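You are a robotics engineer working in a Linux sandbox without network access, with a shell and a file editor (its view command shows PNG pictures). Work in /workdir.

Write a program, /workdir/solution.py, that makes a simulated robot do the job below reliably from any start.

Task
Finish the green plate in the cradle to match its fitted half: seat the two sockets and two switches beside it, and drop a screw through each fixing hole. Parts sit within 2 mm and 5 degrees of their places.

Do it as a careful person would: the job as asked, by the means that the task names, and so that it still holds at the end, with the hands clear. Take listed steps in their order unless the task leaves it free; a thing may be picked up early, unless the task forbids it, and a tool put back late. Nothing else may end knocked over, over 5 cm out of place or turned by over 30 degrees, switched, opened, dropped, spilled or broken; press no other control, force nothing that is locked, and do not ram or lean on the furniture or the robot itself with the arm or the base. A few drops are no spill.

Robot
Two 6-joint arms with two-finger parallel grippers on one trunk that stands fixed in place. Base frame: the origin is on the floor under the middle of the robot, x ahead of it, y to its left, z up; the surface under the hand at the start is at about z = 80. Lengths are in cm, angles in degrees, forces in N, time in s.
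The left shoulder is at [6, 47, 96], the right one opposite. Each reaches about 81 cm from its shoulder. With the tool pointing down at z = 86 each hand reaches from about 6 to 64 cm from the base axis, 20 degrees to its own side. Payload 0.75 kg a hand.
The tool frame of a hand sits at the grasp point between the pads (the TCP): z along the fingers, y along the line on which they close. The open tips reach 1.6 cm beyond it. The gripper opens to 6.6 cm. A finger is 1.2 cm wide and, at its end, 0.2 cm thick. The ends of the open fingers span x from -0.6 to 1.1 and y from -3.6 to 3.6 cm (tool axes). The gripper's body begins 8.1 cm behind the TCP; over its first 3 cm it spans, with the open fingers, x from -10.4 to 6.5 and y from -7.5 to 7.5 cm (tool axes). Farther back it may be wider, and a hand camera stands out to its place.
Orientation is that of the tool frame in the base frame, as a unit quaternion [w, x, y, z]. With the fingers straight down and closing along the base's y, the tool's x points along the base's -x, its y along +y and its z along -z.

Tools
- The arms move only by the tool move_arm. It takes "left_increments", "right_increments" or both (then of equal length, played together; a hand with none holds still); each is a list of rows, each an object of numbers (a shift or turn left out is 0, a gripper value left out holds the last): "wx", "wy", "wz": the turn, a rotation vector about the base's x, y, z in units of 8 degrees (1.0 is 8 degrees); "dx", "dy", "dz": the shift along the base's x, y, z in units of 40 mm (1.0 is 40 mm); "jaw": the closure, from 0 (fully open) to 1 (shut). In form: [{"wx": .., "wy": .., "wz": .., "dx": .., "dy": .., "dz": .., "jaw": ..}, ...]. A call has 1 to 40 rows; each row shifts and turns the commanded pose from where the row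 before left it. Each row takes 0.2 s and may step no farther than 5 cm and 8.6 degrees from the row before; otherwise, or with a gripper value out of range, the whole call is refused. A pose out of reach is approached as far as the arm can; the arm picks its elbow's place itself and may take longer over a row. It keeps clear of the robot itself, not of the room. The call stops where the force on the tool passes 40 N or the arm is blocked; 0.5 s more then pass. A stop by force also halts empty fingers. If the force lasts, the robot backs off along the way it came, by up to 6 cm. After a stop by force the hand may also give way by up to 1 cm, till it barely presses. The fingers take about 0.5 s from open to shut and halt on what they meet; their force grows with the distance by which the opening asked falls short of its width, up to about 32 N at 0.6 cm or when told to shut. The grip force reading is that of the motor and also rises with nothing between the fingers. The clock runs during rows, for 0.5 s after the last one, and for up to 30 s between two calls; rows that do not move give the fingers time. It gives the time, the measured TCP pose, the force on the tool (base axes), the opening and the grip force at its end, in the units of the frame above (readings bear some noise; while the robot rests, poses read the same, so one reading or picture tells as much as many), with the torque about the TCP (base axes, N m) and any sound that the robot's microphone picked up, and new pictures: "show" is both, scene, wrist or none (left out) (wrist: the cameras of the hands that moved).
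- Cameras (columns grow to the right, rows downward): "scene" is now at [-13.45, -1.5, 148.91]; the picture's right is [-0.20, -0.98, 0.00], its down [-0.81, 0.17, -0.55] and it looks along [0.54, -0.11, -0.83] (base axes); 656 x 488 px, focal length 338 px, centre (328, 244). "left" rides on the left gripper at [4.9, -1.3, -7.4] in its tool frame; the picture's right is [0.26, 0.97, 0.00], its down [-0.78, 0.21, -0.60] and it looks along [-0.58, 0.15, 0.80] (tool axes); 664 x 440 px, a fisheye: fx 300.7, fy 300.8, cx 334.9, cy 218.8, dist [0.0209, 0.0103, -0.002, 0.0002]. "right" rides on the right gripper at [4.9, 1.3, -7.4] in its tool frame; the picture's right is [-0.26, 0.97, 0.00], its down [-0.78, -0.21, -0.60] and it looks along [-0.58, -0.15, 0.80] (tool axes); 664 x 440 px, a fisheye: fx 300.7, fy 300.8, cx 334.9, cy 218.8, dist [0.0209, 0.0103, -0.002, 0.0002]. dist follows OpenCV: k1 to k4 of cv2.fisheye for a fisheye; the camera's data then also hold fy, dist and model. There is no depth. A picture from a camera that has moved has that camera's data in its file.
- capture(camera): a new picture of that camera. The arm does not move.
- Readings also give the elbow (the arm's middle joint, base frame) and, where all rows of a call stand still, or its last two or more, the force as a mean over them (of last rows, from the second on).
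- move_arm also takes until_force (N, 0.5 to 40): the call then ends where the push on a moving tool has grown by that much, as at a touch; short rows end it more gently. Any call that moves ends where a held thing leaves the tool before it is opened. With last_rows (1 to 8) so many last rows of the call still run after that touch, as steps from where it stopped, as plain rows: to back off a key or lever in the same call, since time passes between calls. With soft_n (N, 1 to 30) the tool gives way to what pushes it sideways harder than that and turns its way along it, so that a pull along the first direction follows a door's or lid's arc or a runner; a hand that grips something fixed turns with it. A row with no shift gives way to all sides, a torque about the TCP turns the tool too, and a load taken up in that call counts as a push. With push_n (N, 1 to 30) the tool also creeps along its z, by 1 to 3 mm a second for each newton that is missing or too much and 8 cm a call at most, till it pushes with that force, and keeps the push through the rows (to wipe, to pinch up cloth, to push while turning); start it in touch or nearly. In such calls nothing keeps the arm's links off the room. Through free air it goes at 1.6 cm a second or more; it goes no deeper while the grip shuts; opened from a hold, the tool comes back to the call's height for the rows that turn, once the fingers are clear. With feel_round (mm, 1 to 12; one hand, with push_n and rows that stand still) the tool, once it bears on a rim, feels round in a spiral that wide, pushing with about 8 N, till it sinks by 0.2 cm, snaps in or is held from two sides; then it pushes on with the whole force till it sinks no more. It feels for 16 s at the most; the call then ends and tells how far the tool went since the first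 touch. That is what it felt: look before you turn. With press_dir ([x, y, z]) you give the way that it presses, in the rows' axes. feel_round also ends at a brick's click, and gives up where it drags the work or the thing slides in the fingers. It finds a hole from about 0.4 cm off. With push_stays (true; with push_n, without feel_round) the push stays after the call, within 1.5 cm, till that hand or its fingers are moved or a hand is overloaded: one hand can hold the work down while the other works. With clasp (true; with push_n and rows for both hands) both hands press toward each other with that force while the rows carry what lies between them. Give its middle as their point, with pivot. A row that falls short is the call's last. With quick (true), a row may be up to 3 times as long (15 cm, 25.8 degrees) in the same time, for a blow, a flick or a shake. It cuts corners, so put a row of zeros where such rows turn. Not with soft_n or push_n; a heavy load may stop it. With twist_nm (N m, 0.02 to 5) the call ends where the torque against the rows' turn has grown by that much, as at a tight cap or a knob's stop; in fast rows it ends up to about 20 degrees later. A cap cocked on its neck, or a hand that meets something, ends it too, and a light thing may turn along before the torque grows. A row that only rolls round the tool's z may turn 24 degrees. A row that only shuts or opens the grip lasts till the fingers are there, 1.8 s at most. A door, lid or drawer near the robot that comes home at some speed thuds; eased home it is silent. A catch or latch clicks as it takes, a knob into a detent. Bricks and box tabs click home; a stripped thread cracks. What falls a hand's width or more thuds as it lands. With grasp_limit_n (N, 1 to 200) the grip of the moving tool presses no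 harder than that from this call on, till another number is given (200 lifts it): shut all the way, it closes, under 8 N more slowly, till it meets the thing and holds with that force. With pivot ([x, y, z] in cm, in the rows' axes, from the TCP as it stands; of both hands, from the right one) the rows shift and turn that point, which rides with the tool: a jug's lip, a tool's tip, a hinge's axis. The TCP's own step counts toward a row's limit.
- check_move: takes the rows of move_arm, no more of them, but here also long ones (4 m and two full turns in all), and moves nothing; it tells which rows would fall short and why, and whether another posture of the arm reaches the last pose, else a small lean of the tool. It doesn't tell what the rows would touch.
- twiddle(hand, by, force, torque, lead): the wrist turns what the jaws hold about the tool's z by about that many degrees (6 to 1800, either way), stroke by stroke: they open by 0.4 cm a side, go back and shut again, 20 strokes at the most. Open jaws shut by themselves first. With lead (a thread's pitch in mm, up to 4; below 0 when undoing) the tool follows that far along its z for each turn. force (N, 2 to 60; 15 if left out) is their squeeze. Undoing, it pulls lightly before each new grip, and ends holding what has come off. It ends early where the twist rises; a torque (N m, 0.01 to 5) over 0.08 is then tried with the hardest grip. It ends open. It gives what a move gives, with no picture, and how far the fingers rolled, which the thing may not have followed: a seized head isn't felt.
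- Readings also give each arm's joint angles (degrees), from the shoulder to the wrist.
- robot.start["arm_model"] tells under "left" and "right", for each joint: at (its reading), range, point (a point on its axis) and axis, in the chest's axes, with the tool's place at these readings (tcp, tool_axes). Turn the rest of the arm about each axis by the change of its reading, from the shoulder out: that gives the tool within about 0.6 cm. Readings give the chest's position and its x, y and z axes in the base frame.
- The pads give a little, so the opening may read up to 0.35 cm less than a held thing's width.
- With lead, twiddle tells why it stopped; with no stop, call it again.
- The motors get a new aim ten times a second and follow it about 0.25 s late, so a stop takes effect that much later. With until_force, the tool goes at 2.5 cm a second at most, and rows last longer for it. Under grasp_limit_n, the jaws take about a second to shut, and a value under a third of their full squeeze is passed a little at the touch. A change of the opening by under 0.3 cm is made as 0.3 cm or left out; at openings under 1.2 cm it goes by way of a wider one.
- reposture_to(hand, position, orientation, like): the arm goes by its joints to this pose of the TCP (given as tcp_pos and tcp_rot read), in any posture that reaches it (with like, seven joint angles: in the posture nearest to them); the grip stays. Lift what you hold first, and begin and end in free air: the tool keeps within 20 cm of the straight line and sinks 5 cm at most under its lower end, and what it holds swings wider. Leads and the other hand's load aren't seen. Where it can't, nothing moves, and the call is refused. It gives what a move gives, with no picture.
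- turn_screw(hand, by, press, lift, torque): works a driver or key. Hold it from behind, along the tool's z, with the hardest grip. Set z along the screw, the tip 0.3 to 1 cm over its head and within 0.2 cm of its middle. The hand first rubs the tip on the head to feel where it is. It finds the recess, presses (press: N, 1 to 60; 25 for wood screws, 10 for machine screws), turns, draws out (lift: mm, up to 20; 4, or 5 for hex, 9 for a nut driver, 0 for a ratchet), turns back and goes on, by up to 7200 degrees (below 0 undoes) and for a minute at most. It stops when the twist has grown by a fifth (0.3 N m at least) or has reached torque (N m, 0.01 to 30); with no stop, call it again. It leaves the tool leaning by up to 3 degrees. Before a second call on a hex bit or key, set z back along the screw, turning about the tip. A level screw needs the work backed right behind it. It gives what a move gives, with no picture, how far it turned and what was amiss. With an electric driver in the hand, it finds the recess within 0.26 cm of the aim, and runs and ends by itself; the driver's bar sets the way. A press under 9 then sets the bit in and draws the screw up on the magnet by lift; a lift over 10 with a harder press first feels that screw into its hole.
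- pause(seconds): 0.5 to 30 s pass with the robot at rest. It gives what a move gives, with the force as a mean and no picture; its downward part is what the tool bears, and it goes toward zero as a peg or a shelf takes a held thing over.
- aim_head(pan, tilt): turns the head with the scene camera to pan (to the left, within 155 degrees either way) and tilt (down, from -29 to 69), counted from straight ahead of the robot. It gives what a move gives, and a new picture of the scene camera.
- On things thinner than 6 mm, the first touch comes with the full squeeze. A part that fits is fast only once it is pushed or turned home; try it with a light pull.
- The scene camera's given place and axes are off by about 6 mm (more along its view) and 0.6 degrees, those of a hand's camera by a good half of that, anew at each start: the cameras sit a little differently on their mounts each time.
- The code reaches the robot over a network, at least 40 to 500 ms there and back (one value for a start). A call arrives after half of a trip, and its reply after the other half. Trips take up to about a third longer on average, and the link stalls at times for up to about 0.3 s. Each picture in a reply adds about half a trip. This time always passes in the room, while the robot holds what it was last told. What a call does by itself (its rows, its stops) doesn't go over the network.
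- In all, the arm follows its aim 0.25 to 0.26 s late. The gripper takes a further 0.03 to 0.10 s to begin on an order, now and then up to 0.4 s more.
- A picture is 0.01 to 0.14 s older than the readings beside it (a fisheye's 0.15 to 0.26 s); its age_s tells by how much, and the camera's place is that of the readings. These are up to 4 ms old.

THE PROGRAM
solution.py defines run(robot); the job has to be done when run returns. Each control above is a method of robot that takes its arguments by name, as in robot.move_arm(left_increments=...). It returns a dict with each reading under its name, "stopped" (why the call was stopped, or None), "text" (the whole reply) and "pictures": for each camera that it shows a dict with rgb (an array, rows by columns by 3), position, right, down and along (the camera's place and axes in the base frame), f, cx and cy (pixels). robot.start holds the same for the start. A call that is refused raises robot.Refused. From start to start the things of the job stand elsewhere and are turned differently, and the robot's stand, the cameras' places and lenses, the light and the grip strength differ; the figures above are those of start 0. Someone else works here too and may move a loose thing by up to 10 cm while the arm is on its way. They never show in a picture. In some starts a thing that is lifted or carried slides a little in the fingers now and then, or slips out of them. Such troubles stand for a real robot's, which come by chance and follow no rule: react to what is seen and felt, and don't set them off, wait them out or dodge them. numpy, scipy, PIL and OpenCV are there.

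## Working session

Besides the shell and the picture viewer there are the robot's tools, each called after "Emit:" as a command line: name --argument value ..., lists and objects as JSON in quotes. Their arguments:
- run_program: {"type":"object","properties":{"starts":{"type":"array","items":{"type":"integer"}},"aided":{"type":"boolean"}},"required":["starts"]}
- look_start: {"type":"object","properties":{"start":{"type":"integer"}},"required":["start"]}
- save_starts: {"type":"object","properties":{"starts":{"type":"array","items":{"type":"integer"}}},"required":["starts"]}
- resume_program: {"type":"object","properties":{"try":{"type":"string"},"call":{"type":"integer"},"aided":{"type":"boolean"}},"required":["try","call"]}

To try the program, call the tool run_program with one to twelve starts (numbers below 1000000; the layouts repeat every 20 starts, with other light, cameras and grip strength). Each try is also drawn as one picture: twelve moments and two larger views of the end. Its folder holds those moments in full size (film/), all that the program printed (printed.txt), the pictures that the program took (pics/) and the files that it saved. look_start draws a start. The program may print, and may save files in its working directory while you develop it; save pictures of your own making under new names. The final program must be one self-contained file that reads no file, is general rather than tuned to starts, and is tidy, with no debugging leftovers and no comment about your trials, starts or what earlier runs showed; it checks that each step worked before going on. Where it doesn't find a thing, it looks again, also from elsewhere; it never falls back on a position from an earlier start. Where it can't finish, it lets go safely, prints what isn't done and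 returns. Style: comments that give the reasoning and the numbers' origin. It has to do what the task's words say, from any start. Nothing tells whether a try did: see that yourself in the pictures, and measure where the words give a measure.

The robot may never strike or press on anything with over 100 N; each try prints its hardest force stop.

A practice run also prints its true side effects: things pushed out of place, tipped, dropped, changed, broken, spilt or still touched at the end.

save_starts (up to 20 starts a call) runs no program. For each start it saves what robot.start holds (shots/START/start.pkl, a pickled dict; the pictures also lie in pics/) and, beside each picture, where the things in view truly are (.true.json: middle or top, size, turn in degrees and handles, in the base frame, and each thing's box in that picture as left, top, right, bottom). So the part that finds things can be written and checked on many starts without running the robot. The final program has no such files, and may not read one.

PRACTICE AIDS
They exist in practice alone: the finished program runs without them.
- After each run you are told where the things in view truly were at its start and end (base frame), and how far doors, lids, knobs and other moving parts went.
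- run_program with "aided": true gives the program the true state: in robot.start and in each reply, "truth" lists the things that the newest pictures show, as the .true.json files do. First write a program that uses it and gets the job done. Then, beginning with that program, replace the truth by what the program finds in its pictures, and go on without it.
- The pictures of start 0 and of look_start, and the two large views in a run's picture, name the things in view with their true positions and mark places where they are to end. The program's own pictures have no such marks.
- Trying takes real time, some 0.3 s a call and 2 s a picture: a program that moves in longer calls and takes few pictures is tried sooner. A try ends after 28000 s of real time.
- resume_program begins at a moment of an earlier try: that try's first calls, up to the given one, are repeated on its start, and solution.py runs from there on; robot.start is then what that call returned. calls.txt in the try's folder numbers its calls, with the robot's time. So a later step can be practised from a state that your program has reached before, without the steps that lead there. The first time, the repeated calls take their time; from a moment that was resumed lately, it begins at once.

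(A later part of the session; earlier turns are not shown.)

```bash
cd /workdir && wc -l src/*.py && cat mk.py && cat src/a_head.py src/b_geom.py
```

```text
    12 src/a_head.py
   231 src/b_geom.py
   214 src/c_cloth.py
    87 src/d_edges.py
   219 src/e_models.py
    76 src/g_chain.py
   247 src/h_arm.py
   227 src/k_scene.py
   144 src/l_spot_parts.py
   343 src/m_parts.py
   132 src/p_spot_screws.py
   248 src/q_screws.py
    57 src/z_job.py
  2237 total
# builds solution.py from src/ plus an optional dev tail
import glob,sys
s=''.join(open(f).read() for f in sorted(glob.glob('src/*.py')))
for f in sys.argv[1:]: s+='\n\n'+open(f).read()
open('solution.py','w').write(s)
compile(s,'s','exec')
import copy
import itertools
from functools import cached_property

import cv2
import numpy as np
from scipy.spatial.transform import Rotation

# Lengths are in cm. A pose is a 4 x 4 matrix. "World" is the base frame as the
# cameras see it; the arms' readings lie up to 1 cm and 6 degrees off it.
TABLE = 80.0
X, Y, Z = np.eye(3)


# ---------------------------------------------------------------- geometry

def unit(v):
    return v / np.linalg.norm(v, axis=-1, keepdims=True)


def turn(axis, degrees):
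    return cv2.Rodrigues(np.radians(degrees) * unit(np.array(axis, float)))[0]


def rotvec(R):
    return Rotation.from_matrix(R).as_rotvec()


def angle(a, b):
    """Degrees between two directions."""
    return np.degrees(np.arccos(np.clip(unit(a) @ unit(b), -1, 1)))


def pose(R=None, p=(0, 0, 0)):
    T = np.eye(4)
    if R is not None:
        T[:3, :3] = R
    T[:3, 3] = p
    return T


def inv(T):
    return pose(T[:3, :3].T, -T[:3, :3].T @ T[:3, 3])


def apply(T, points):
    return np.asarray(points) @ T[:3, :3].T + T[:3, 3]


def shifted(T, by):
    return pose(T[:3, :3], T[:3, 3] + by)


def nudged(T, d):
    """T shifted by d[:3] and turned about its own origin by the rotation vector d[3:]."""
    return pose(cv2.Rodrigues(np.array(d[3:6], float))[0] @ T[:3, :3], T[:3, 3] + d[:3])


def between(A, B):
    """The six numbers d with nudged(A, d) = B."""
    return np.r_[B[:3, 3] - A[:3, 3], rotvec(B[:3, :3] @ A[:3, :3].T)]


def yaw_of(T):
    return np.degrees(np.arctan2(T[1, 0], T[0, 0]))


def circle(radius, count=12):
    return np.array([turn(Z, 360 * k / count) @ X * radius for k in range(count)])


def motion_matrix(arms):
    """How points at these arms from a pose's origin move with nudged(): n x 3 x 6."""
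    J = np.zeros((len(arms), 3, 6))
    J[:, :, :3] = np.eye(3)
    for k, axis in enumerate(np.eye(3)):
        J[:, :, 3 + k] = np.cross(axis, arms)
    return J


# ---------------------------------------------------------------- pictures

def blur(image, sigma):
    return cv2.GaussianBlur(image, (0, 0), sigma)


def ramp(x, zero, one):
    return np.clip((x - zero) / (one - zero), 0, 1)


def disc(radius):
    return cv2.getStructuringElement(cv2.MORPH_ELLIPSE, (2 * radius + 1,) * 2)


def grown(mask, radius):
    return cv2.dilate(mask.astype(np.uint8), disc(radius)) > 0


def sample(image, uv):
    """The image's values at the pixels uv (n x 2 or n x m x 2), 0 outside it."""
    uv = np.asarray(uv, np.float32)
    if uv.ndim == 2:
        return sample(image, uv[None])[0]
    return cv2.remap(image, uv, None, cv2.INTER_LINEAR, borderValue=0)


def peaks(scores, least, apart):
    """Row and column of the highest places of a map, best first, at least so far apart."""
    scores, found = np.array(scores, np.float32), []
    while scores.max() > least:
        v, u = np.unravel_index(np.argmax(scores), scores.shape)
        found.append((v, u))
        cv2.circle(scores, (int(u), int(v)), apart, float(least) - 1, -1)
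    return found


class Lens:
    """Pixels to directions in the camera's frame and back, pinhole or OpenCV fisheye."""

    def __init__(self, picture):
        self.f = np.array([picture["f"], picture.get("fy", picture["f"])])
        self.centre = np.array([picture["cx"], picture["cy"]])
        self.theta = np.linspace(0, 1.5, 3000)
        if picture.get("model") == "fisheye":
            self.radius = self.theta * np.polyval([*picture["dist"][::-1], 1], self.theta ** 2)
        else:
            self.radius = np.tan(self.theta)
        rows, columns = picture["rgb"].shape[:2]
        self.pixels = np.dstack(np.meshgrid(np.arange(columns), np.arange(rows))).astype(float)
        self.all_rays = self.rays(self.pixels)

    def rays(self, uv):
        xy = (np.asarray(uv, float) - self.centre) / self.f
        r = np.hypot(xy[..., 0], xy[..., 1]) + 1e-12
        theta = np.interp(r, self.radius, self.theta)
        return np.concatenate([xy * (np.sin(theta) / r)[..., None], np.cos(theta)[..., None]], -1)

    def project(self, points):
        r = np.hypot(points[..., 0], points[..., 1]) + 1e-12
        radius = np.interp(np.arctan2(r, points[..., 2]), self.theta, self.radius)
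        return points[..., :2] * (radius / r)[..., None] * self.f + self.centre


class View:
    """A picture and the pose T of its camera in the world."""

    def __init__(self, picture, lens):
        self.lens = lens
        self.rgb = np.asarray(picture["rgb"], np.float32)
        axes = np.array([picture["right"], picture["down"], picture["along"]], float).T
        self.read = pose(Rotation.from_matrix(axes).as_matrix(), picture["position"])
        self.T = self.read.copy()
        self.free = np.ones(self.rgb.shape[:2], np.float32)       # 0 where the hand hides the scene

    @property
    def high(self):
        return np.maximum.reduce(cv2.split(self.rgb))

    @property
    def low(self):
        return np.minimum.reduce(cv2.split(self.rgb))

    @property
    def green(self):
        r, g, b = cv2.split(self.rgb)
        return g - np.maximum(r, b)

    @cached_property
    def white(self):
        """How like the parts' faces each pixel is, 0 to 1: nearly colourless and bright beside the cloth."""
        near = (blur(self.high * self.magenta, 20) + 0.01 * self.level) / (blur(np.float32(self.magenta), 20) + 0.01)
        return ramp(self.low / (self.high + 1), 0.65, 0.82) * ramp(self.low / near, 0.65, 0.98)

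    @property
    def pale(self):
        """The same for a part in any light and from any side: colourless, but not black like
        the arms, nor greenish like the teal stripes under glare."""
        greener = (self.rgb[..., 1] - self.rgb[..., 0]) / (self.high + 1)
        return ramp(self.low / (self.high + 1), 0.62, 0.8) * ramp(self.high / self.level, 0.25, 0.4) * ramp(greener, 0.16, 0.08)

    @cached_property
    def pits(self):
        """Dark spots up to 25 pixels across: the share of the light that they lack."""
        low = blur(self.low, 1.0)
        around = cv2.morphologyEx(low, cv2.MORPH_CLOSE, disc(12))
        return (around - low) / (around + 20)

    @cached_property
    def steel(self):
        """How like a screw each pixel is, 0 to 1. Steel's weakest colour is over 0.85 of its
        strongest, the cloth's under 0.7, but for the grey seam where teal meets magenta."""
        r, g, b = cv2.split(blur(self.rgb, 0.6))
        high, low = np.maximum.reduce([r, g, b]) + 3, np.minimum.reduce([r, g, b])
        redder = (r - g) / high
        seam = np.minimum(-cv2.erode(redder, disc(2)), cv2.dilate(redder, disc(2)))
        return ramp(low / high, 0.66, 0.84) * ramp(seam, 0.2, 0.08)

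    @cached_property
    def gleam(self):
        """How like a lying screw's lit back each pixel is, 0 to 1: a pale line up to 10 pixels wide
        whose weakest colour outshines that of its ground. A thin teal stripe is greener."""
        r, g, b = cv2.split(blur(self.rgb, 0.6))
        high, low = np.maximum.reduce([r, g, b]) + 3, np.minimum.reduce([r, g, b])
        ridge = cv2.morphologyEx(low, cv2.MORPH_TOPHAT, disc(5)) / (low + 20)
        return ramp(ridge, 0.05, 0.22) * ramp(low / high, 0.52, 0.7) * ramp((g - r) / high, 0.15, 0.05)

    @cached_property
    def magenta(self):
        """The pixels with the cloth's ground colour."""
        r, g, b = cv2.split(blur(self.rgb, 0.7))
        total = r + g + b + 20
        return (r - g > 0.1 * total) & (b - g > 0.03 * total) & (r > 40)

    @cached_property
    def level(self):
        """The cloth's brightness, as the measure of the exposure."""
        return np.median(self.high[self.magenta]) if self.magenta.any() else 200.0

    @property
    def eye(self):
        return self.T[:3, 3]

    def project(self, points):
        return self.lens.project(apply(inv(self.T), points))

    def rays(self, uv):
        return self.lens.rays(uv) @ self.T[:3, :3].T

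    def meet(self, rays, z):
        """Where world rays from the camera meet the level z; far off if they miss it."""
        return self.eye + rays * ((z - self.eye[2]) / np.minimum(rays[..., 2:], -1e-3))

    def on_level(self, uv, z):
        return self.meet(self.rays(uv), z)

    def ground(self, step=1):
        """The table point behind every step-th pixel."""
        return self.meet(self.lens.all_rays[::step, ::step] @ self.T[:3, :3].T, TABLE)

    def gain(self, points):
        """Pixels moved per cm that each point moves in the world: n x 2 x 3."""
        uv = self.project(points)
        return np.stack([(self.project(points + 0.01 * a) - uv) / 0.01 for a in np.eye(3)], -1)
```

```bash
cd /workdir && cat src/h_arm.py src/g_chain.py
```

```text
class Trouble(Exception):
    """A step did not work; the caller looks again and retries, or gives up."""


class Lag:
    """By how much the joints rest short of their command, learnt from every move (Kalman).

    Its five causes, six numbers each: the offset of the robot's aim from ours, sag under
    load, friction, the growth of friction with load, and a remainder that goes with the place.
    """
    # Means and spreads are those of slow ramps of each joint in both ways (cm and degrees).
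    FRICTION = np.radians([0.33, 0.3, 0.3, 0.1, 0.1, 0.3])
    GROWTH = np.radians([0, 0.004, 0.003, 0, 0, 0])
    SPREAD = np.r_[0.5, 0.5, 0.5, np.radians([1, 1, 1] + [0, 0.01, 0.02, 0.05, 0.05, 0] + [0.12] * 6
                                            + [0, 0.003, 0.003, 0.01, 0.01, 0] + [0.15] * 6)]
    DRIFT = np.r_[0.003, 0.003, 0.003, np.radians([0.03] * 3), np.zeros(24)]
    JERK = np.radians([0.1, 0.13, 0.16, 0.15, 0.15, 0.2])

    def __init__(self, chain):
        self.chain = chain
        self.causes = np.r_[np.zeros(12), self.FRICTION, self.GROWTH, np.zeros(6)]
        self.doubt = np.diag(self.SPREAD ** 2)

    def terms(self, q, way):
        load = self.chain.loads(q)
        weight = np.array([1, 1, 1, 20, 20, 20.0])
        J = self.chain.jacobian(q)[1] * weight[:, None]
        back = np.linalg.solve(J.T @ J + np.eye(6), J.T * weight)
        return np.hstack([back, np.diag(load), np.diag(way), np.diag(way * np.abs(load)), np.eye(6)])

    def command(self, q, way=np.zeros(6)):
        """The command at which the joints slide through q in this way (1, -1), or rest (0)."""
        return q + self.terms(q, way) @ self.causes

    def learn(self, q, way, command, travelled):
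        kept = np.r_[np.ones(24), np.full(6, np.exp(-travelled / 0.4))]
        self.causes = self.causes * kept
        self.doubt = self.doubt * np.outer(kept, kept) + np.diag(self.SPREAD ** 2 * (1 - kept ** 2) + self.DRIFT ** 2)
        H = self.terms(q, way)
        noise = self.JERK + (way == 0) * 2 * self.FRICTION
        gain = self.doubt @ H.T @ np.linalg.inv(H @ self.doubt @ H.T + np.diag(noise ** 2))
        self.causes = self.causes + gain @ (command - q - H @ self.causes)
        self.doubt = self.doubt - gain @ H @ self.doubt


class Arm:
    """One arm: where its hand truly is, and how to get it somewhere in spite of friction."""
    WIDE = 6.6
    # Corners of the gripper's body in the hand frame, from the robot's description.
    BODY = np.array([[x, y, -9.65] for x in (-10.7, 6.3) for y in (-7.5, 7.5)])

    def __init__(self, robot, side):
        self.robot, self.side = robot, side
        self.chain = Chain(robot.start, side)
        self.lag = Lag(self.chain)
        self.command = self.chain.rest.copy()
        self.jaw = 0.0
        self.holds = None
        self.take(robot.start)
        picture = robot.start["pictures"][side]
        self.lens = Lens(picture)
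        self.mount = inv(self.chain.forward(self.q)) @ View(picture, self.lens).read
        self.sightings = []                  # readings and true camera pose of located pictures
        self.errors = np.zeros(self.error_terms(self.q).shape[1])
        self.rest_error = np.zeros(6)

    def take(self, reply):
        """Notes a reply. The joints read to 0.1 degree only; the TCP's reading refines them."""
        q = np.radians(np.array(reply[self.side + "_joint angles"])[Chain.USED])
        w, *xyz = reply[self.side + "_tcp_rot"]
        hand = pose(Rotation.from_quat([*xyz, w]).as_matrix(), reply[self.side + "_tcp_pos"]) @ Chain.TIPS
        T, J = self.chain.jacobian(q)
        weight = np.array([150, 150, 150, 1700, 1700, 1700.0])
        A = np.vstack([J * weight[:, None], 2000 * np.eye(6)])
        self.q = q + np.linalg.lstsq(A, np.r_[between(T, hand) * weight, np.zeros(6)], rcond=None)[0]
        self.opening = reply[self.side + "_opening"]

    # ------------------------------------------------------------ true pose

    def error_terms(self, q):
        """How the hand's true pose departs from its reading, per usual amount of each
        cause: joint zeros and scales, sag, the place of the base, the hand's own set."""
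        T, J = self.chain.jacobian(q)
        base = np.vstack([motion_matrix((T[:3, 3] - self.chain.shoulder)[None])[0], np.eye(6)[3:]])
        return np.hstack([J * 0.05, J * np.sin(q) * 0.005, J * np.cos(q) * 0.005,
                          J * self.chain.loads(q) * 0.001, base * [1, 1, 0.3, 0.003, 0.003, 0.02],
                          np.kron(np.eye(2), T[:3, :3]) * [0.1, 0.1, 0.1, 0.01, 0.01, 0.01]])

    def note(self, q, camera):
        self.sightings.append((self.chain.forward(q), self.error_terms(q), camera))

    def learn(self):
        """Fits those causes to all located pictures (good to 0.2 mm and 0.1 degree). What is
        left in the newest is kept too, so that hand and target agree with that picture."""
        weight = np.array([50, 50, 50, 500, 500, 500.0])
        A = np.concatenate([terms * weight[:, None] for _, terms, _ in self.sightings])
        b = np.concatenate([between(read, camera @ inv(self.mount)) * weight
                            for read, _, camera in self.sightings])
        trust = np.ones(len(b))
        for _ in range(3):
            self.errors = np.linalg.solve(A.T * trust @ A + np.eye(A.shape[1]), A.T * trust @ b)
            trust = 1 / (1 + ((b - A @ self.errors) / 3) ** 2)
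        self.rest_error = (b - A @ self.errors)[-6:] / weight

    def error(self, q):
        return self.error_terms(q) @ self.errors + self.rest_error

    def hand_at(self, q):
        return nudged(self.chain.forward(q), self.error(q))

    @property
    def hand(self):
        return self.hand_at(self.q)

    def solve(self, goal, q):
        """The joints near q at which the hand truly has this pose, or None."""
        for _ in range(3):
            if q is not None:
                q = self.chain.inverse(nudged(goal, -self.error(q)), q)
        return q

    def posture(self, goal):
        """The joints for a pose that the arm takes with ease, else None: 8 degrees off the
        joints' ends, elbow and wrist bent, and the gripper's body off the arm's own foot."""
        q = self.solve(goal, self.chain.seed(goal))
        if q is None or min((q - self.chain.low).min(), (self.chain.high - q).min()) < np.radians(8):
            return None
        near = apply(goal, np.vstack([self.BODY, self.BODY * [1, 0, 1], self.BODY * [0, 1, 1]])) - self.chain.shoulder
        if q[2] < np.radians(38) or q[4] < np.radians(18) or abs(q[3]) > 1.6 or np.hypot(*near.T[:2]).min() < 12:
            return None
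        return q

    # ------------------------------------------------------------ moving

    def send(self, commands, **options):
        """Plays joint commands as rows. The robot keeps its aim to 0.01 cm, so the rows are
        differences of rounded places; else the roundings would add up."""
        tcp = [self.chain.forward(q) @ inv(Chain.TIPS) for q in [self.command] + commands]
        rows = []
        for A, B in zip(tcp, tcp[1:]):
            shift, spin = B[:3, 3].round(2) - A[:3, 3].round(2), np.degrees(between(A, B)[3:])
            parts = int(max(np.linalg.norm(shift) / 4.9, np.linalg.norm(spin) / 8.4)) + 1
            values = np.r_[shift / 4, spin / 8] / parts
            rows += [dict(zip(("dx", "dy", "dz", "wx", "wy", "wz"), values.tolist()), jaw=self.jaw)] * parts
        for k in range(0, len(rows), 40):
            reply = self.robot.move_arm(**{self.side + "_increments": rows[k:k + 40]}, **options)
            self.take(reply)
            if reply["stopped"]:
                self.command = self.q.copy()
                self.lag.doubt[:6, :6] += np.diag(Lag.SPREAD[:6] ** 2)
                raise Trouble(f"the {self.side} arm {reply['stopped'].split(';')[0]}")
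        self.command = commands[-1]

    def follow(self, path, free=True):
        """Takes the joints along a path. Each is commanded ahead by its friction while it
        moves and left without strain at the end, so that it does not creep. Only a move
        through free air tells of the lag."""
        path = np.array([self.q, *path])
        steps = np.diff(path, axis=0)
        ways = np.sign(steps) * (np.abs(steps) > 1e-6) * (np.ptp(path, axis=0) > np.radians(0.08))
        commands = [self.lag.command(q, way) for q, way in zip(path[1:], ways)]
        relaxed = self.lag.command(path[-1])
        self.send(commands + [commands[-1], relaxed])
        if free:
            run = np.zeros(6)
            for step in steps:
                run = np.where(step * run < 0, 0, run) + step
            run += self.q - path[-1]
            way = np.sign(run) * (np.abs(run) > np.radians(0.2))
            driven = np.where(way * ways[-1] > 0, commands[-1], relaxed)
            self.lag.learn(self.q, way, driven, np.abs(path[-1] - path[0]).max())

    def glide(self, postures, pace=3.0, free=True):
        """Passes through the postures at up to `pace` cm a row and eases into the last one:
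        joints that arrive slowly come to rest nearest to where they should."""
        postures = np.array([self.q, *postures])
        poses = [self.chain.forward(q) for q in postures]
        moves = np.array([between(A, B) for A, B in zip(poses, poses[1:])])
        lengths = np.maximum(np.linalg.norm(moves[:, :3], axis=1), 25 * np.linalg.norm(moves[:, 3:], axis=1))
        marks = np.r_[0, np.cumsum(lengths + 1e-6)]
        stations, step = [0.0], 0.25
        while stations[-1] < marks[-1]:
            step = min(pace, 2 * step, max(0.4 * (marks[-1] - stations[-1]), 0.1))
            stations.append(stations[-1] + step)
        self.follow(np.transpose([np.interp(stations[1:], marks, joint) for joint in postures.T]), free)

    def straight(self, goals, q):
        """Postures along straight lines from q through these poses."""
        postures, start = [], self.hand_at(q)
        for goal in goals:
            move = between(start, goal)
            count = int(np.linalg.norm(move * [1, 1, 1, 15, 15, 15]) / 1.5) + 1
            for k in range(count):
                q = self.solve(nudged(start, move * (k + 1) / count), q)
                if q is None:
                    raise Trouble(f"out of the {self.side} arm's reach")
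                postures.append(q)
            start = goal
        return postures

    def line(self, *goals, pace=1.5, free=True):
        self.glide(self.straight(goals, self.q), pace, free)

    def settle(self, goal, tolerance, back, tries=6):
        """Goes to a pose till the fingertips are within the tolerance (hand axes) of it. A joint
        that has stopped does not start again by a hair, so every second try backs off first."""
        for k in range(tries):
            self.line(*[shifted(goal, back)] * (k > 0 and k % 2 == 0), goal, pace=1.0)
            error = apply(inv(goal), self.hand[:3, 3])
            print("   settle", k, error.round(2))  #DEV
            if (np.abs(error) < tolerance).all():
                return True
        return False

    def travel(self, goal, floor):
        """Goes to a pose: up till the fingertips are at the floor height, across by the
        joints with the gripper's body over that height too, and down."""
        end = self.posture(goal)
        if end is None:
            raise Trouble(f"out of the {self.side} arm's reach")

        def lifted(T):
            lowest = min(apply(T, [3.3 * Y, -3.3 * Y])[:, 2].min(), apply(T, self.BODY)[:, 2].min())
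            return shifted(T, Z * max(0, floor - lowest))
        up, down = self.straight([lifted(self.hand)], self.q), self.straight([lifted(goal)], end)[::-1]
        across = []
        for q in np.linspace(up[-1], down[0], int(np.abs(up[-1] - down[0]).max() / 0.1) + 2)[1:-1]:
            raised = self.solve(lifted(self.hand_at(q)), q)
            across.append(q if raised is None else raised)
        self.glide(up + across + down + [end])

    def set_jaw(self, opening):
        """The fingers take this opening during the next move."""
        self.jaw = float(np.clip(1 - opening / self.WIDE, 0, 1))

    def grip(self, opening, rows=3, **options):
        self.set_jaw(opening)
        self.send([self.command] * rows, **options)

    def release(self, opening, rise=4):
        """Lets go without strain in the arm, which would else jump, and lifts the hand."""
        self.follow([self.q], free=False)
        self.grip(opening)
        self.holds = None
        self.line(shifted(self.hand, rise * Z))


# ---------------------------------------------------------------- the arms

def aimed(yaw, tilt=0.0):
    """The hand's axes. At 0, 0 the fingers point down and close along y, with the camera on
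    the near side. A tilt turns them about that closing line; above 0 the camera rises."""
    return turn(Z, yaw) @ turn(Y, tilt) @ np.diag([-1.0, 1, -1])


def bearing(v):
    return np.degrees(np.arctan2(v[1], v[0]))


class Chain:
    """An arm's kinematics, from the joints to the hand frame: the tool's axes, with the
    origin midway between the ends of the fingertips."""
    USED = [0, 1, 3, 4, 5, 6]                     # the model's third joint is a blank
    TIPS = pose(None, (0.27, 0, 1.55))            # the hand frame in the tool frame

    def __init__(self, start, side):
        model = start["arm_model"][side]
        chest = pose(np.array(start["chest axes"]).T, start["chest position"])
        self.rest = np.radians(np.array(model["at"])[self.USED])
        self.low, self.high = np.radians(np.array(model["range"])[self.USED]).T
        self.points = apply(chest, np.array(model["point"])[self.USED])
        self.axes = unit(np.array(model["axis"])[self.USED] @ chest[:3, :3].T)
        axes = Rotation.from_matrix(np.array(model["tool_axes"]).T).as_matrix()
        self.hand = chest @ pose(axes, model["tcp"]) @ self.TIPS
        self.shoulder = self.points[1]

    def links(self, q):
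        """The hand's pose, and a point and the direction of each joint's axis."""
        T, points, axes = np.eye(4), [], []
        for point, axis, change in zip(self.points, self.axes, q - self.rest):
            points.append(T[:3, :3] @ point + T[:3, 3])
            axes.append(T[:3, :3] @ axis)
            R = cv2.Rodrigues(axis * change)[0]
            T = T @ pose(R, point - R @ point)
        return T @ self.hand, np.array(points), np.array(axes)

    def forward(self, q):
        return self.links(q)[0]

    def jacobian(self, q):
        T, points, axes = self.links(q)
        return T, np.vstack([np.cross(axes, T[:3, 3] - points).T, axes.T])

    def loads(self, q):
        """Gravity's torque on each joint, with upper arm, forearm and hand weighing 1 each."""
        T, points, axes = self.links(q)
        load = np.zeros(6)
        for a, b, borne in ((points[1], points[2], 2), (points[2], points[4], 3), (points[4], T[:3, 3], 6)):
            load[:borne] += (np.cross((a + b) / 2 - points[:borne], -Z) * axes[:borne]).sum(1)
        return load

    def seed(self, goal):
        """The usual elbow-up posture, with the waist and the last joint turned to the goal."""
        q = np.radians([0.0, 15, 95, 0, 70, 0])
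        for k in (0, 5):
            T, points, axes = self.links(q)
            a, b = (M[:3, 1] if k else M[:3, 3] - points[0] for M in (T, goal))
            q[k] = np.radians((bearing(b) - bearing(a) + 180) % 360 - 180) * np.sign(axes[k, 2])
        return np.clip(q, self.low, self.high)

    def inverse(self, goal, q):
        """The joints near q that give this hand pose, or None."""
        weight = np.array([1, 1, 1, 20, 20, 20.0])
        for _ in range(25):
            T, J = self.jacobian(q)
            error, J = between(T, goal) * weight, J * weight[:, None]
            if np.abs(error).max() < 1e-3:
                return q
            step = np.linalg.solve(J.T @ J + 0.2 * np.eye(6), J.T @ error)
            q = np.clip(q + step * min(1, 0.4 / np.abs(step).max()), self.low, self.high)
        return None
```

```bash
cd /workdir && cat src/k_scene.py
```

```text
# ---------------------------------------------------------------- the workplace

class Workplace:
    """The arms, the cameras and what is known of the table."""
    HIGH = TABLE + 8.0           # a travel height well over all that stands in reach
    # Places to look at, in the plate's frame: the plate, the strip before it, the table beyond its empty end.
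    ROUND = [(-12, -14), (-14, -17), (-14, -24), (-13, -33), (-6, -35), (3, -33), (-6, -27), (3, -24),
             (-6, -19), (3, -14), (-2, -7), (-13, -5), (-2, 2), (-13, 6)]

    def __init__(self, robot):
        self.robot = robot
        self.left, self.right = Arm(robot, "left"), Arm(robot, "right")
        self.scene_lens = Lens(robot.start["pictures"]["scene"])
        self.cloth = Cloth()
        self.plate = self.block = None
        self.empty = list(SLOTS)
        self.parts, self.screws = [], []     # the loose ones

    def obstacles(self):
        """The poses and boxes of all that stands on the table."""
        boxes = [(self.plate, box) for box in (*CRADLE_PIECES, ROW)] + [(self.block, BLOCK)]
        boxes += [(thing.T, thing.box) for thing in self.parts + self.screws]
        return [(T, box) for T, box in boxes if T is not None]

    def floor(self, points):
        """The height of the surface under each point."""
        on_plate = apply(inv(self.plate), points)
        on_block = self.block is not None and within(apply(inv(self.block), points), 0 * Z, *(2 * BLOCK[1, :2] - 0.2))
        return np.select([within(on_plate, 0 * Z, *(2 * ROW[1, :2])), within(on_plate, 0 * Z, *PLATE_SIZE), on_block],
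                         [FACE, PLATE_TOP, BLOCK_TOP], TABLE)[()]

    def clearance(self, T, opening, floor=TABLE):
        """The room that a hand at T has: the least of the fingers' distance from what rises over the floor
        and the gripper body's from things and table, less 1 cm, as its shape is known only roughly."""
        fingers, body = (apply(T, points) for points in hand_points(opening))
        room = body[:, 2].min() - TABLE - 1
        for at, box in self.obstacles():
            room = min(room, box_distance(body, at, box).min() - 1)
            if box_corners(at, box)[:, 2].max() > floor + 0.25:
                room = min(room, box_distance(fingers, at, box).min())
        return room

    def free_spots(self, thing, arm):
        """Bare places on the cloth near a thing, where this arm can set it down and the right
        one take it upright (26 to 52 cm from a shoulder). The best come first. Other people's
        work begins 15 cm behind the plate's middle."""
        spots = grid_points((-28, 0), 40, 1.5, TABLE - PLATE_TOP).reshape(-1, 3)
        spots = apply(self.plate, spots[spots[:, 0] < 11.5])
        room = np.min([box_distance(spots, T, box) for T, box in self.obstacles()], 0)
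        room = np.minimum(room, np.add(self.cloth.inland(spots), 2))
        right, own = (np.linalg.norm((spots - one.chain.shoulder)[:, :2], axis=1) for one in (self.right, arm))
        cost = (np.maximum(np.abs(right - 39) - 13, 0) + np.maximum(np.abs(own - 39) - 13, 0) + np.maximum(7 - room, 0)
                + 0.1 * np.linalg.norm(spots - thing.T[:3, 3], axis=1))
        good = (room > 4.2) & (right < 58)
        if not good.any():
            raise Trouble("there is no room to set a thing down")
        return spots[good][np.argsort(cost[good])]

    def park(self, arm):
        """Takes a hand straight ahead of its shoulder, out of the other's way and the head's view."""
        goal = pose(aimed(0), arm.chain.shoulder + (26, 0, 3))
        if np.abs(between(arm.hand, goal) * [1, 1, 1, 20, 20, 20]).max() > 4:
            arm.travel(goal, self.HIGH)

    def make_way(self, arm):
        """Readies an empty hand for work: the other one parks, and its own fingers open."""
        self.park(self.left if arm is self.right else self.right)
        arm.set_jaw(arm.WIDE)

    def overview(self, target):
        """A picture from the head, turned to the target. The plate, once known, sets it right."""
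        way = target - self.robot.start["pictures"]["scene"]["position"]
        reply = self.robot.aim_head(pan=float(bearing(way)), tilt=float(min(angle(way, Z) - 90, 68)))
        view = View(reply["pictures"]["scene"], self.scene_lens)
        if self.plate is not None:
            plate = find_plate([view], self.plate[:3, 3], 4, [yaw_of(self.plate)], 0.2, self.empty)
            if plate is not None:
                view.T = shifted(view.T, (self.plate - plate)[:3, 3])
        return view

    def picture(self, arm):
        view = View(self.robot.capture(camera=arm.side)["pictures"][arm.side], arm.lens)
        view.q, view.opening = arm.q, arm.opening
        view.T, view.read = arm.hand @ arm.mount, arm.chain.forward(arm.q) @ arm.mount
        view.free = np.float32(~grown(finger_mask(arm.lens, arm.mount, arm.opening), 3)
                               & (arm.lens.all_rays[..., 2] > 0.5))
        view.pattern, view.is_cloth = cloth_pattern(view)
        self.mask_fixtures(view)
        return view

    def mask_fixtures(self, view):
        """Wood looks like the yellow stripes, but stands higher and would mislead the map."""
        view.is_cloth *= view.free
        for T, box in ((self.plate, CRADLE + [0 * Z, 0.6 * Z]), (self.block, BLOCK)):
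            if T is not None:
                view.is_cloth *= ~grown(hull_mask(view.lens, box_corners(inv(view.T) @ T, box)), 12)

    def look(self, arm):
        """A picture with its camera's true pose, from which the arm learns its own."""
        view = self.picture(arm)
        view.located = self.cloth.locate(view, 24 if arm.sightings else 64, 0.55)
        print("   look", self.robot.n, arm.side, view.located, getattr(view, "blocks", 0), round(getattr(view, "share", 0), 2), between(arm.hand, view.T @ inv(arm.mount))[:3].round(2))  #DEV
        if view.located:
            arm.note(view.q, view.T)
            arm.learn()
        return view

    def lookout(self, arm, target, distance, swing=0, slant=0):
        """A hand pose whose camera has the target in the free part of its picture, with the
        line of sight as near to this slant from the plumb line as the arm's reach allows."""
        sight = turn(Y, -12) @ Z
        yaw = bearing(target - arm.chain.shoulder) + swing
        for tilt in sorted((12, 24, 0, 36, -12, -24, -36), key=lambda tilt: abs(abs(tilt - 12) - slant)):
            R = aimed(yaw, tilt)
            T = pose(R, target - R @ (distance * sight + arm.mount[:3, 3]))
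            T[2, 3] = max(T[2, 3], PLATE_TOP + 3.5)
            if arm.posture(T) is not None:
                return T
        return None

    def visit(self, arm, target, distance, swing=0, slant=0):
        """A picture from such a lookout, or None if there is none in reach."""
        T = self.lookout(arm, target, distance, swing, slant)
        if T is None:
            return None
        self.make_way(arm)
        arm.travel(T, self.HIGH)
        return self.look(arm)

    def cover(self, arm, target):
        """Extends the map to the target, in steps that overlap what is known of it. An arm that
        has not found itself on the map yet begins with a look at the known part, which the
        right one first carries to where both reach, beside the plate's fitted end."""
        if not arm.sightings:
            shared = apply(self.plate, (-10, 20, TABLE - PLATE_TOP))
            self.cover(self.right, np.array([min(shared[0], 38), np.clip(shared[1], -3, 3), TABLE]))
        for _ in range(6):
            middles = np.array(self.cloth.middles)
            way = (target - middles) * (1, 1, 0)
            k = np.argmin(np.linalg.norm(way, axis=1))
            distance = np.linalg.norm(way[k])
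            if distance < 7 and arm.sightings:
                return
            steps = (min(distance, 11),) if arm.sightings else (0, 5, 10)
            view = next(filter(None, (self.visit(arm, middles[k] + step * unit(way[k]), 20) for step in steps)), None)
            if view is None or not view.located:
                return
            self.cloth.add(view)

    def survey(self):
        """Finds the plate and the block and maps the cloth round them. Gives the pictures."""
        for arm in (self.left, self.right):
            self.park(arm)
            view = View(self.robot.start["pictures"][arm.side], arm.lens)
            view.opening = self.robot.start[arm.side + "_opening"]
            arm.mount = fit_mount(arm.mount, [view])
        for y in (-15, -45, 25):
            scene = self.overview(np.array([40, y, TABLE]))
            plate = find_plate([scene], (40, y), 35, np.arange(0, 360, 4), 0.4)
            if plate is not None:
                break
        else:
            raise Trouble("the green plate is not in view")

        arm, views = self.right, []
        for k, spot in enumerate(self.ROUND):
            T = self.lookout(arm, apply(plate, (*spot, TABLE - PLATE_TOP)), 18)
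            if T is None:
                continue
            arm.set_jaw((6.6, 5.5, 4.4)[k % 3])
            arm.travel(T, self.HIGH)
            view = self.picture(arm)
            if not views or self.cloth.locate(view, 48, 0.35):
                views.append(view)
                self.cloth.add(view)
                if len(views) in (2, 3, 6):
                    self.settle_map(arm, views)
        arm.mount = fit_mount(arm.mount, views)
        print("located", len(views))  #DEV
        self.settle_map(arm, views)
        self.plate = find_plate(views, plate[:3, 3], 7, yaw_of(plate) + np.arange(-10, 11), 0.2)
        if self.plate is None:
            raise Trouble("the hand's camera does not find the plate")
        self.block = find_block(views, self.plate)
        for view in views:
            self.mask_fixtures(view)
        self.settle_map(arm, views)
        self.block = find_block(views, self.plate)
        return views

    def settle_map(self, arm, views):
        """Fits the map's pictures together, and the arm's errors to them. Pictures alone leave
        the scale open: it comes from the plate, once that is found."""
        adjust(views)
        if self.plate is not None:
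            self.fit_plate(views, (10, 6, 3))
            ratios, weights = [], []
            for view in views:
                T, share, count = fit_outlines(self.plate, lambda T: plate_sightings(view, T, self.empty),
                                               stiffness(2, 0.02), (4, 2, 2))
                ratios.append((view.eye[2] - T[2, 3] + PLATE_TOP - TABLE) / (view.eye[2] - TABLE))
                weights.append(1e-9 + (share > 0.6) * count ** 2 * np.linalg.norm(view.eye - apply(T, -6 * Y)) ** -8.0 * 20 ** 8)
            scale, middle = np.average(ratios, weights=weights), apply(self.plate, (TABLE - PLATE_TOP) * Z)
            print("scale", scale, np.round(ratios, 3), np.round(weights / np.sum(weights), 2))  #DEV
            for view in views:
                view.T = shifted(view.T, (scale - 1) * (view.eye - middle))
            self.fit_plate(views, (4, 2))
        self.cloth = Cloth(views)
        arm.sightings = []
        for view in views:
            arm.note(view.q, view.T)
        arm.learn()

    def plate_views(self):
        """Two close pictures of the half that is to be fitted."""
        views = [self.visit(self.right, apply(self.plate, y * Y), 14) for y in (-4, -10)]
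        return [view for view in views if view is not None]

    def fit_plate(self, views, reaches):
        T, share, count = fit_outlines(self.plate, lambda T: [s for v in views for s in plate_sightings(v, T, self.empty)],
                                       stiffness((1, 1, 1e-4), (1e-3, 1e-3, 5)), reaches)
        print("fit plate", between(self.plate, T).round(3), round(share, 2), count)  #DEV
        if share > 0.4:
            self.plate = T
        return share > 0.4
```

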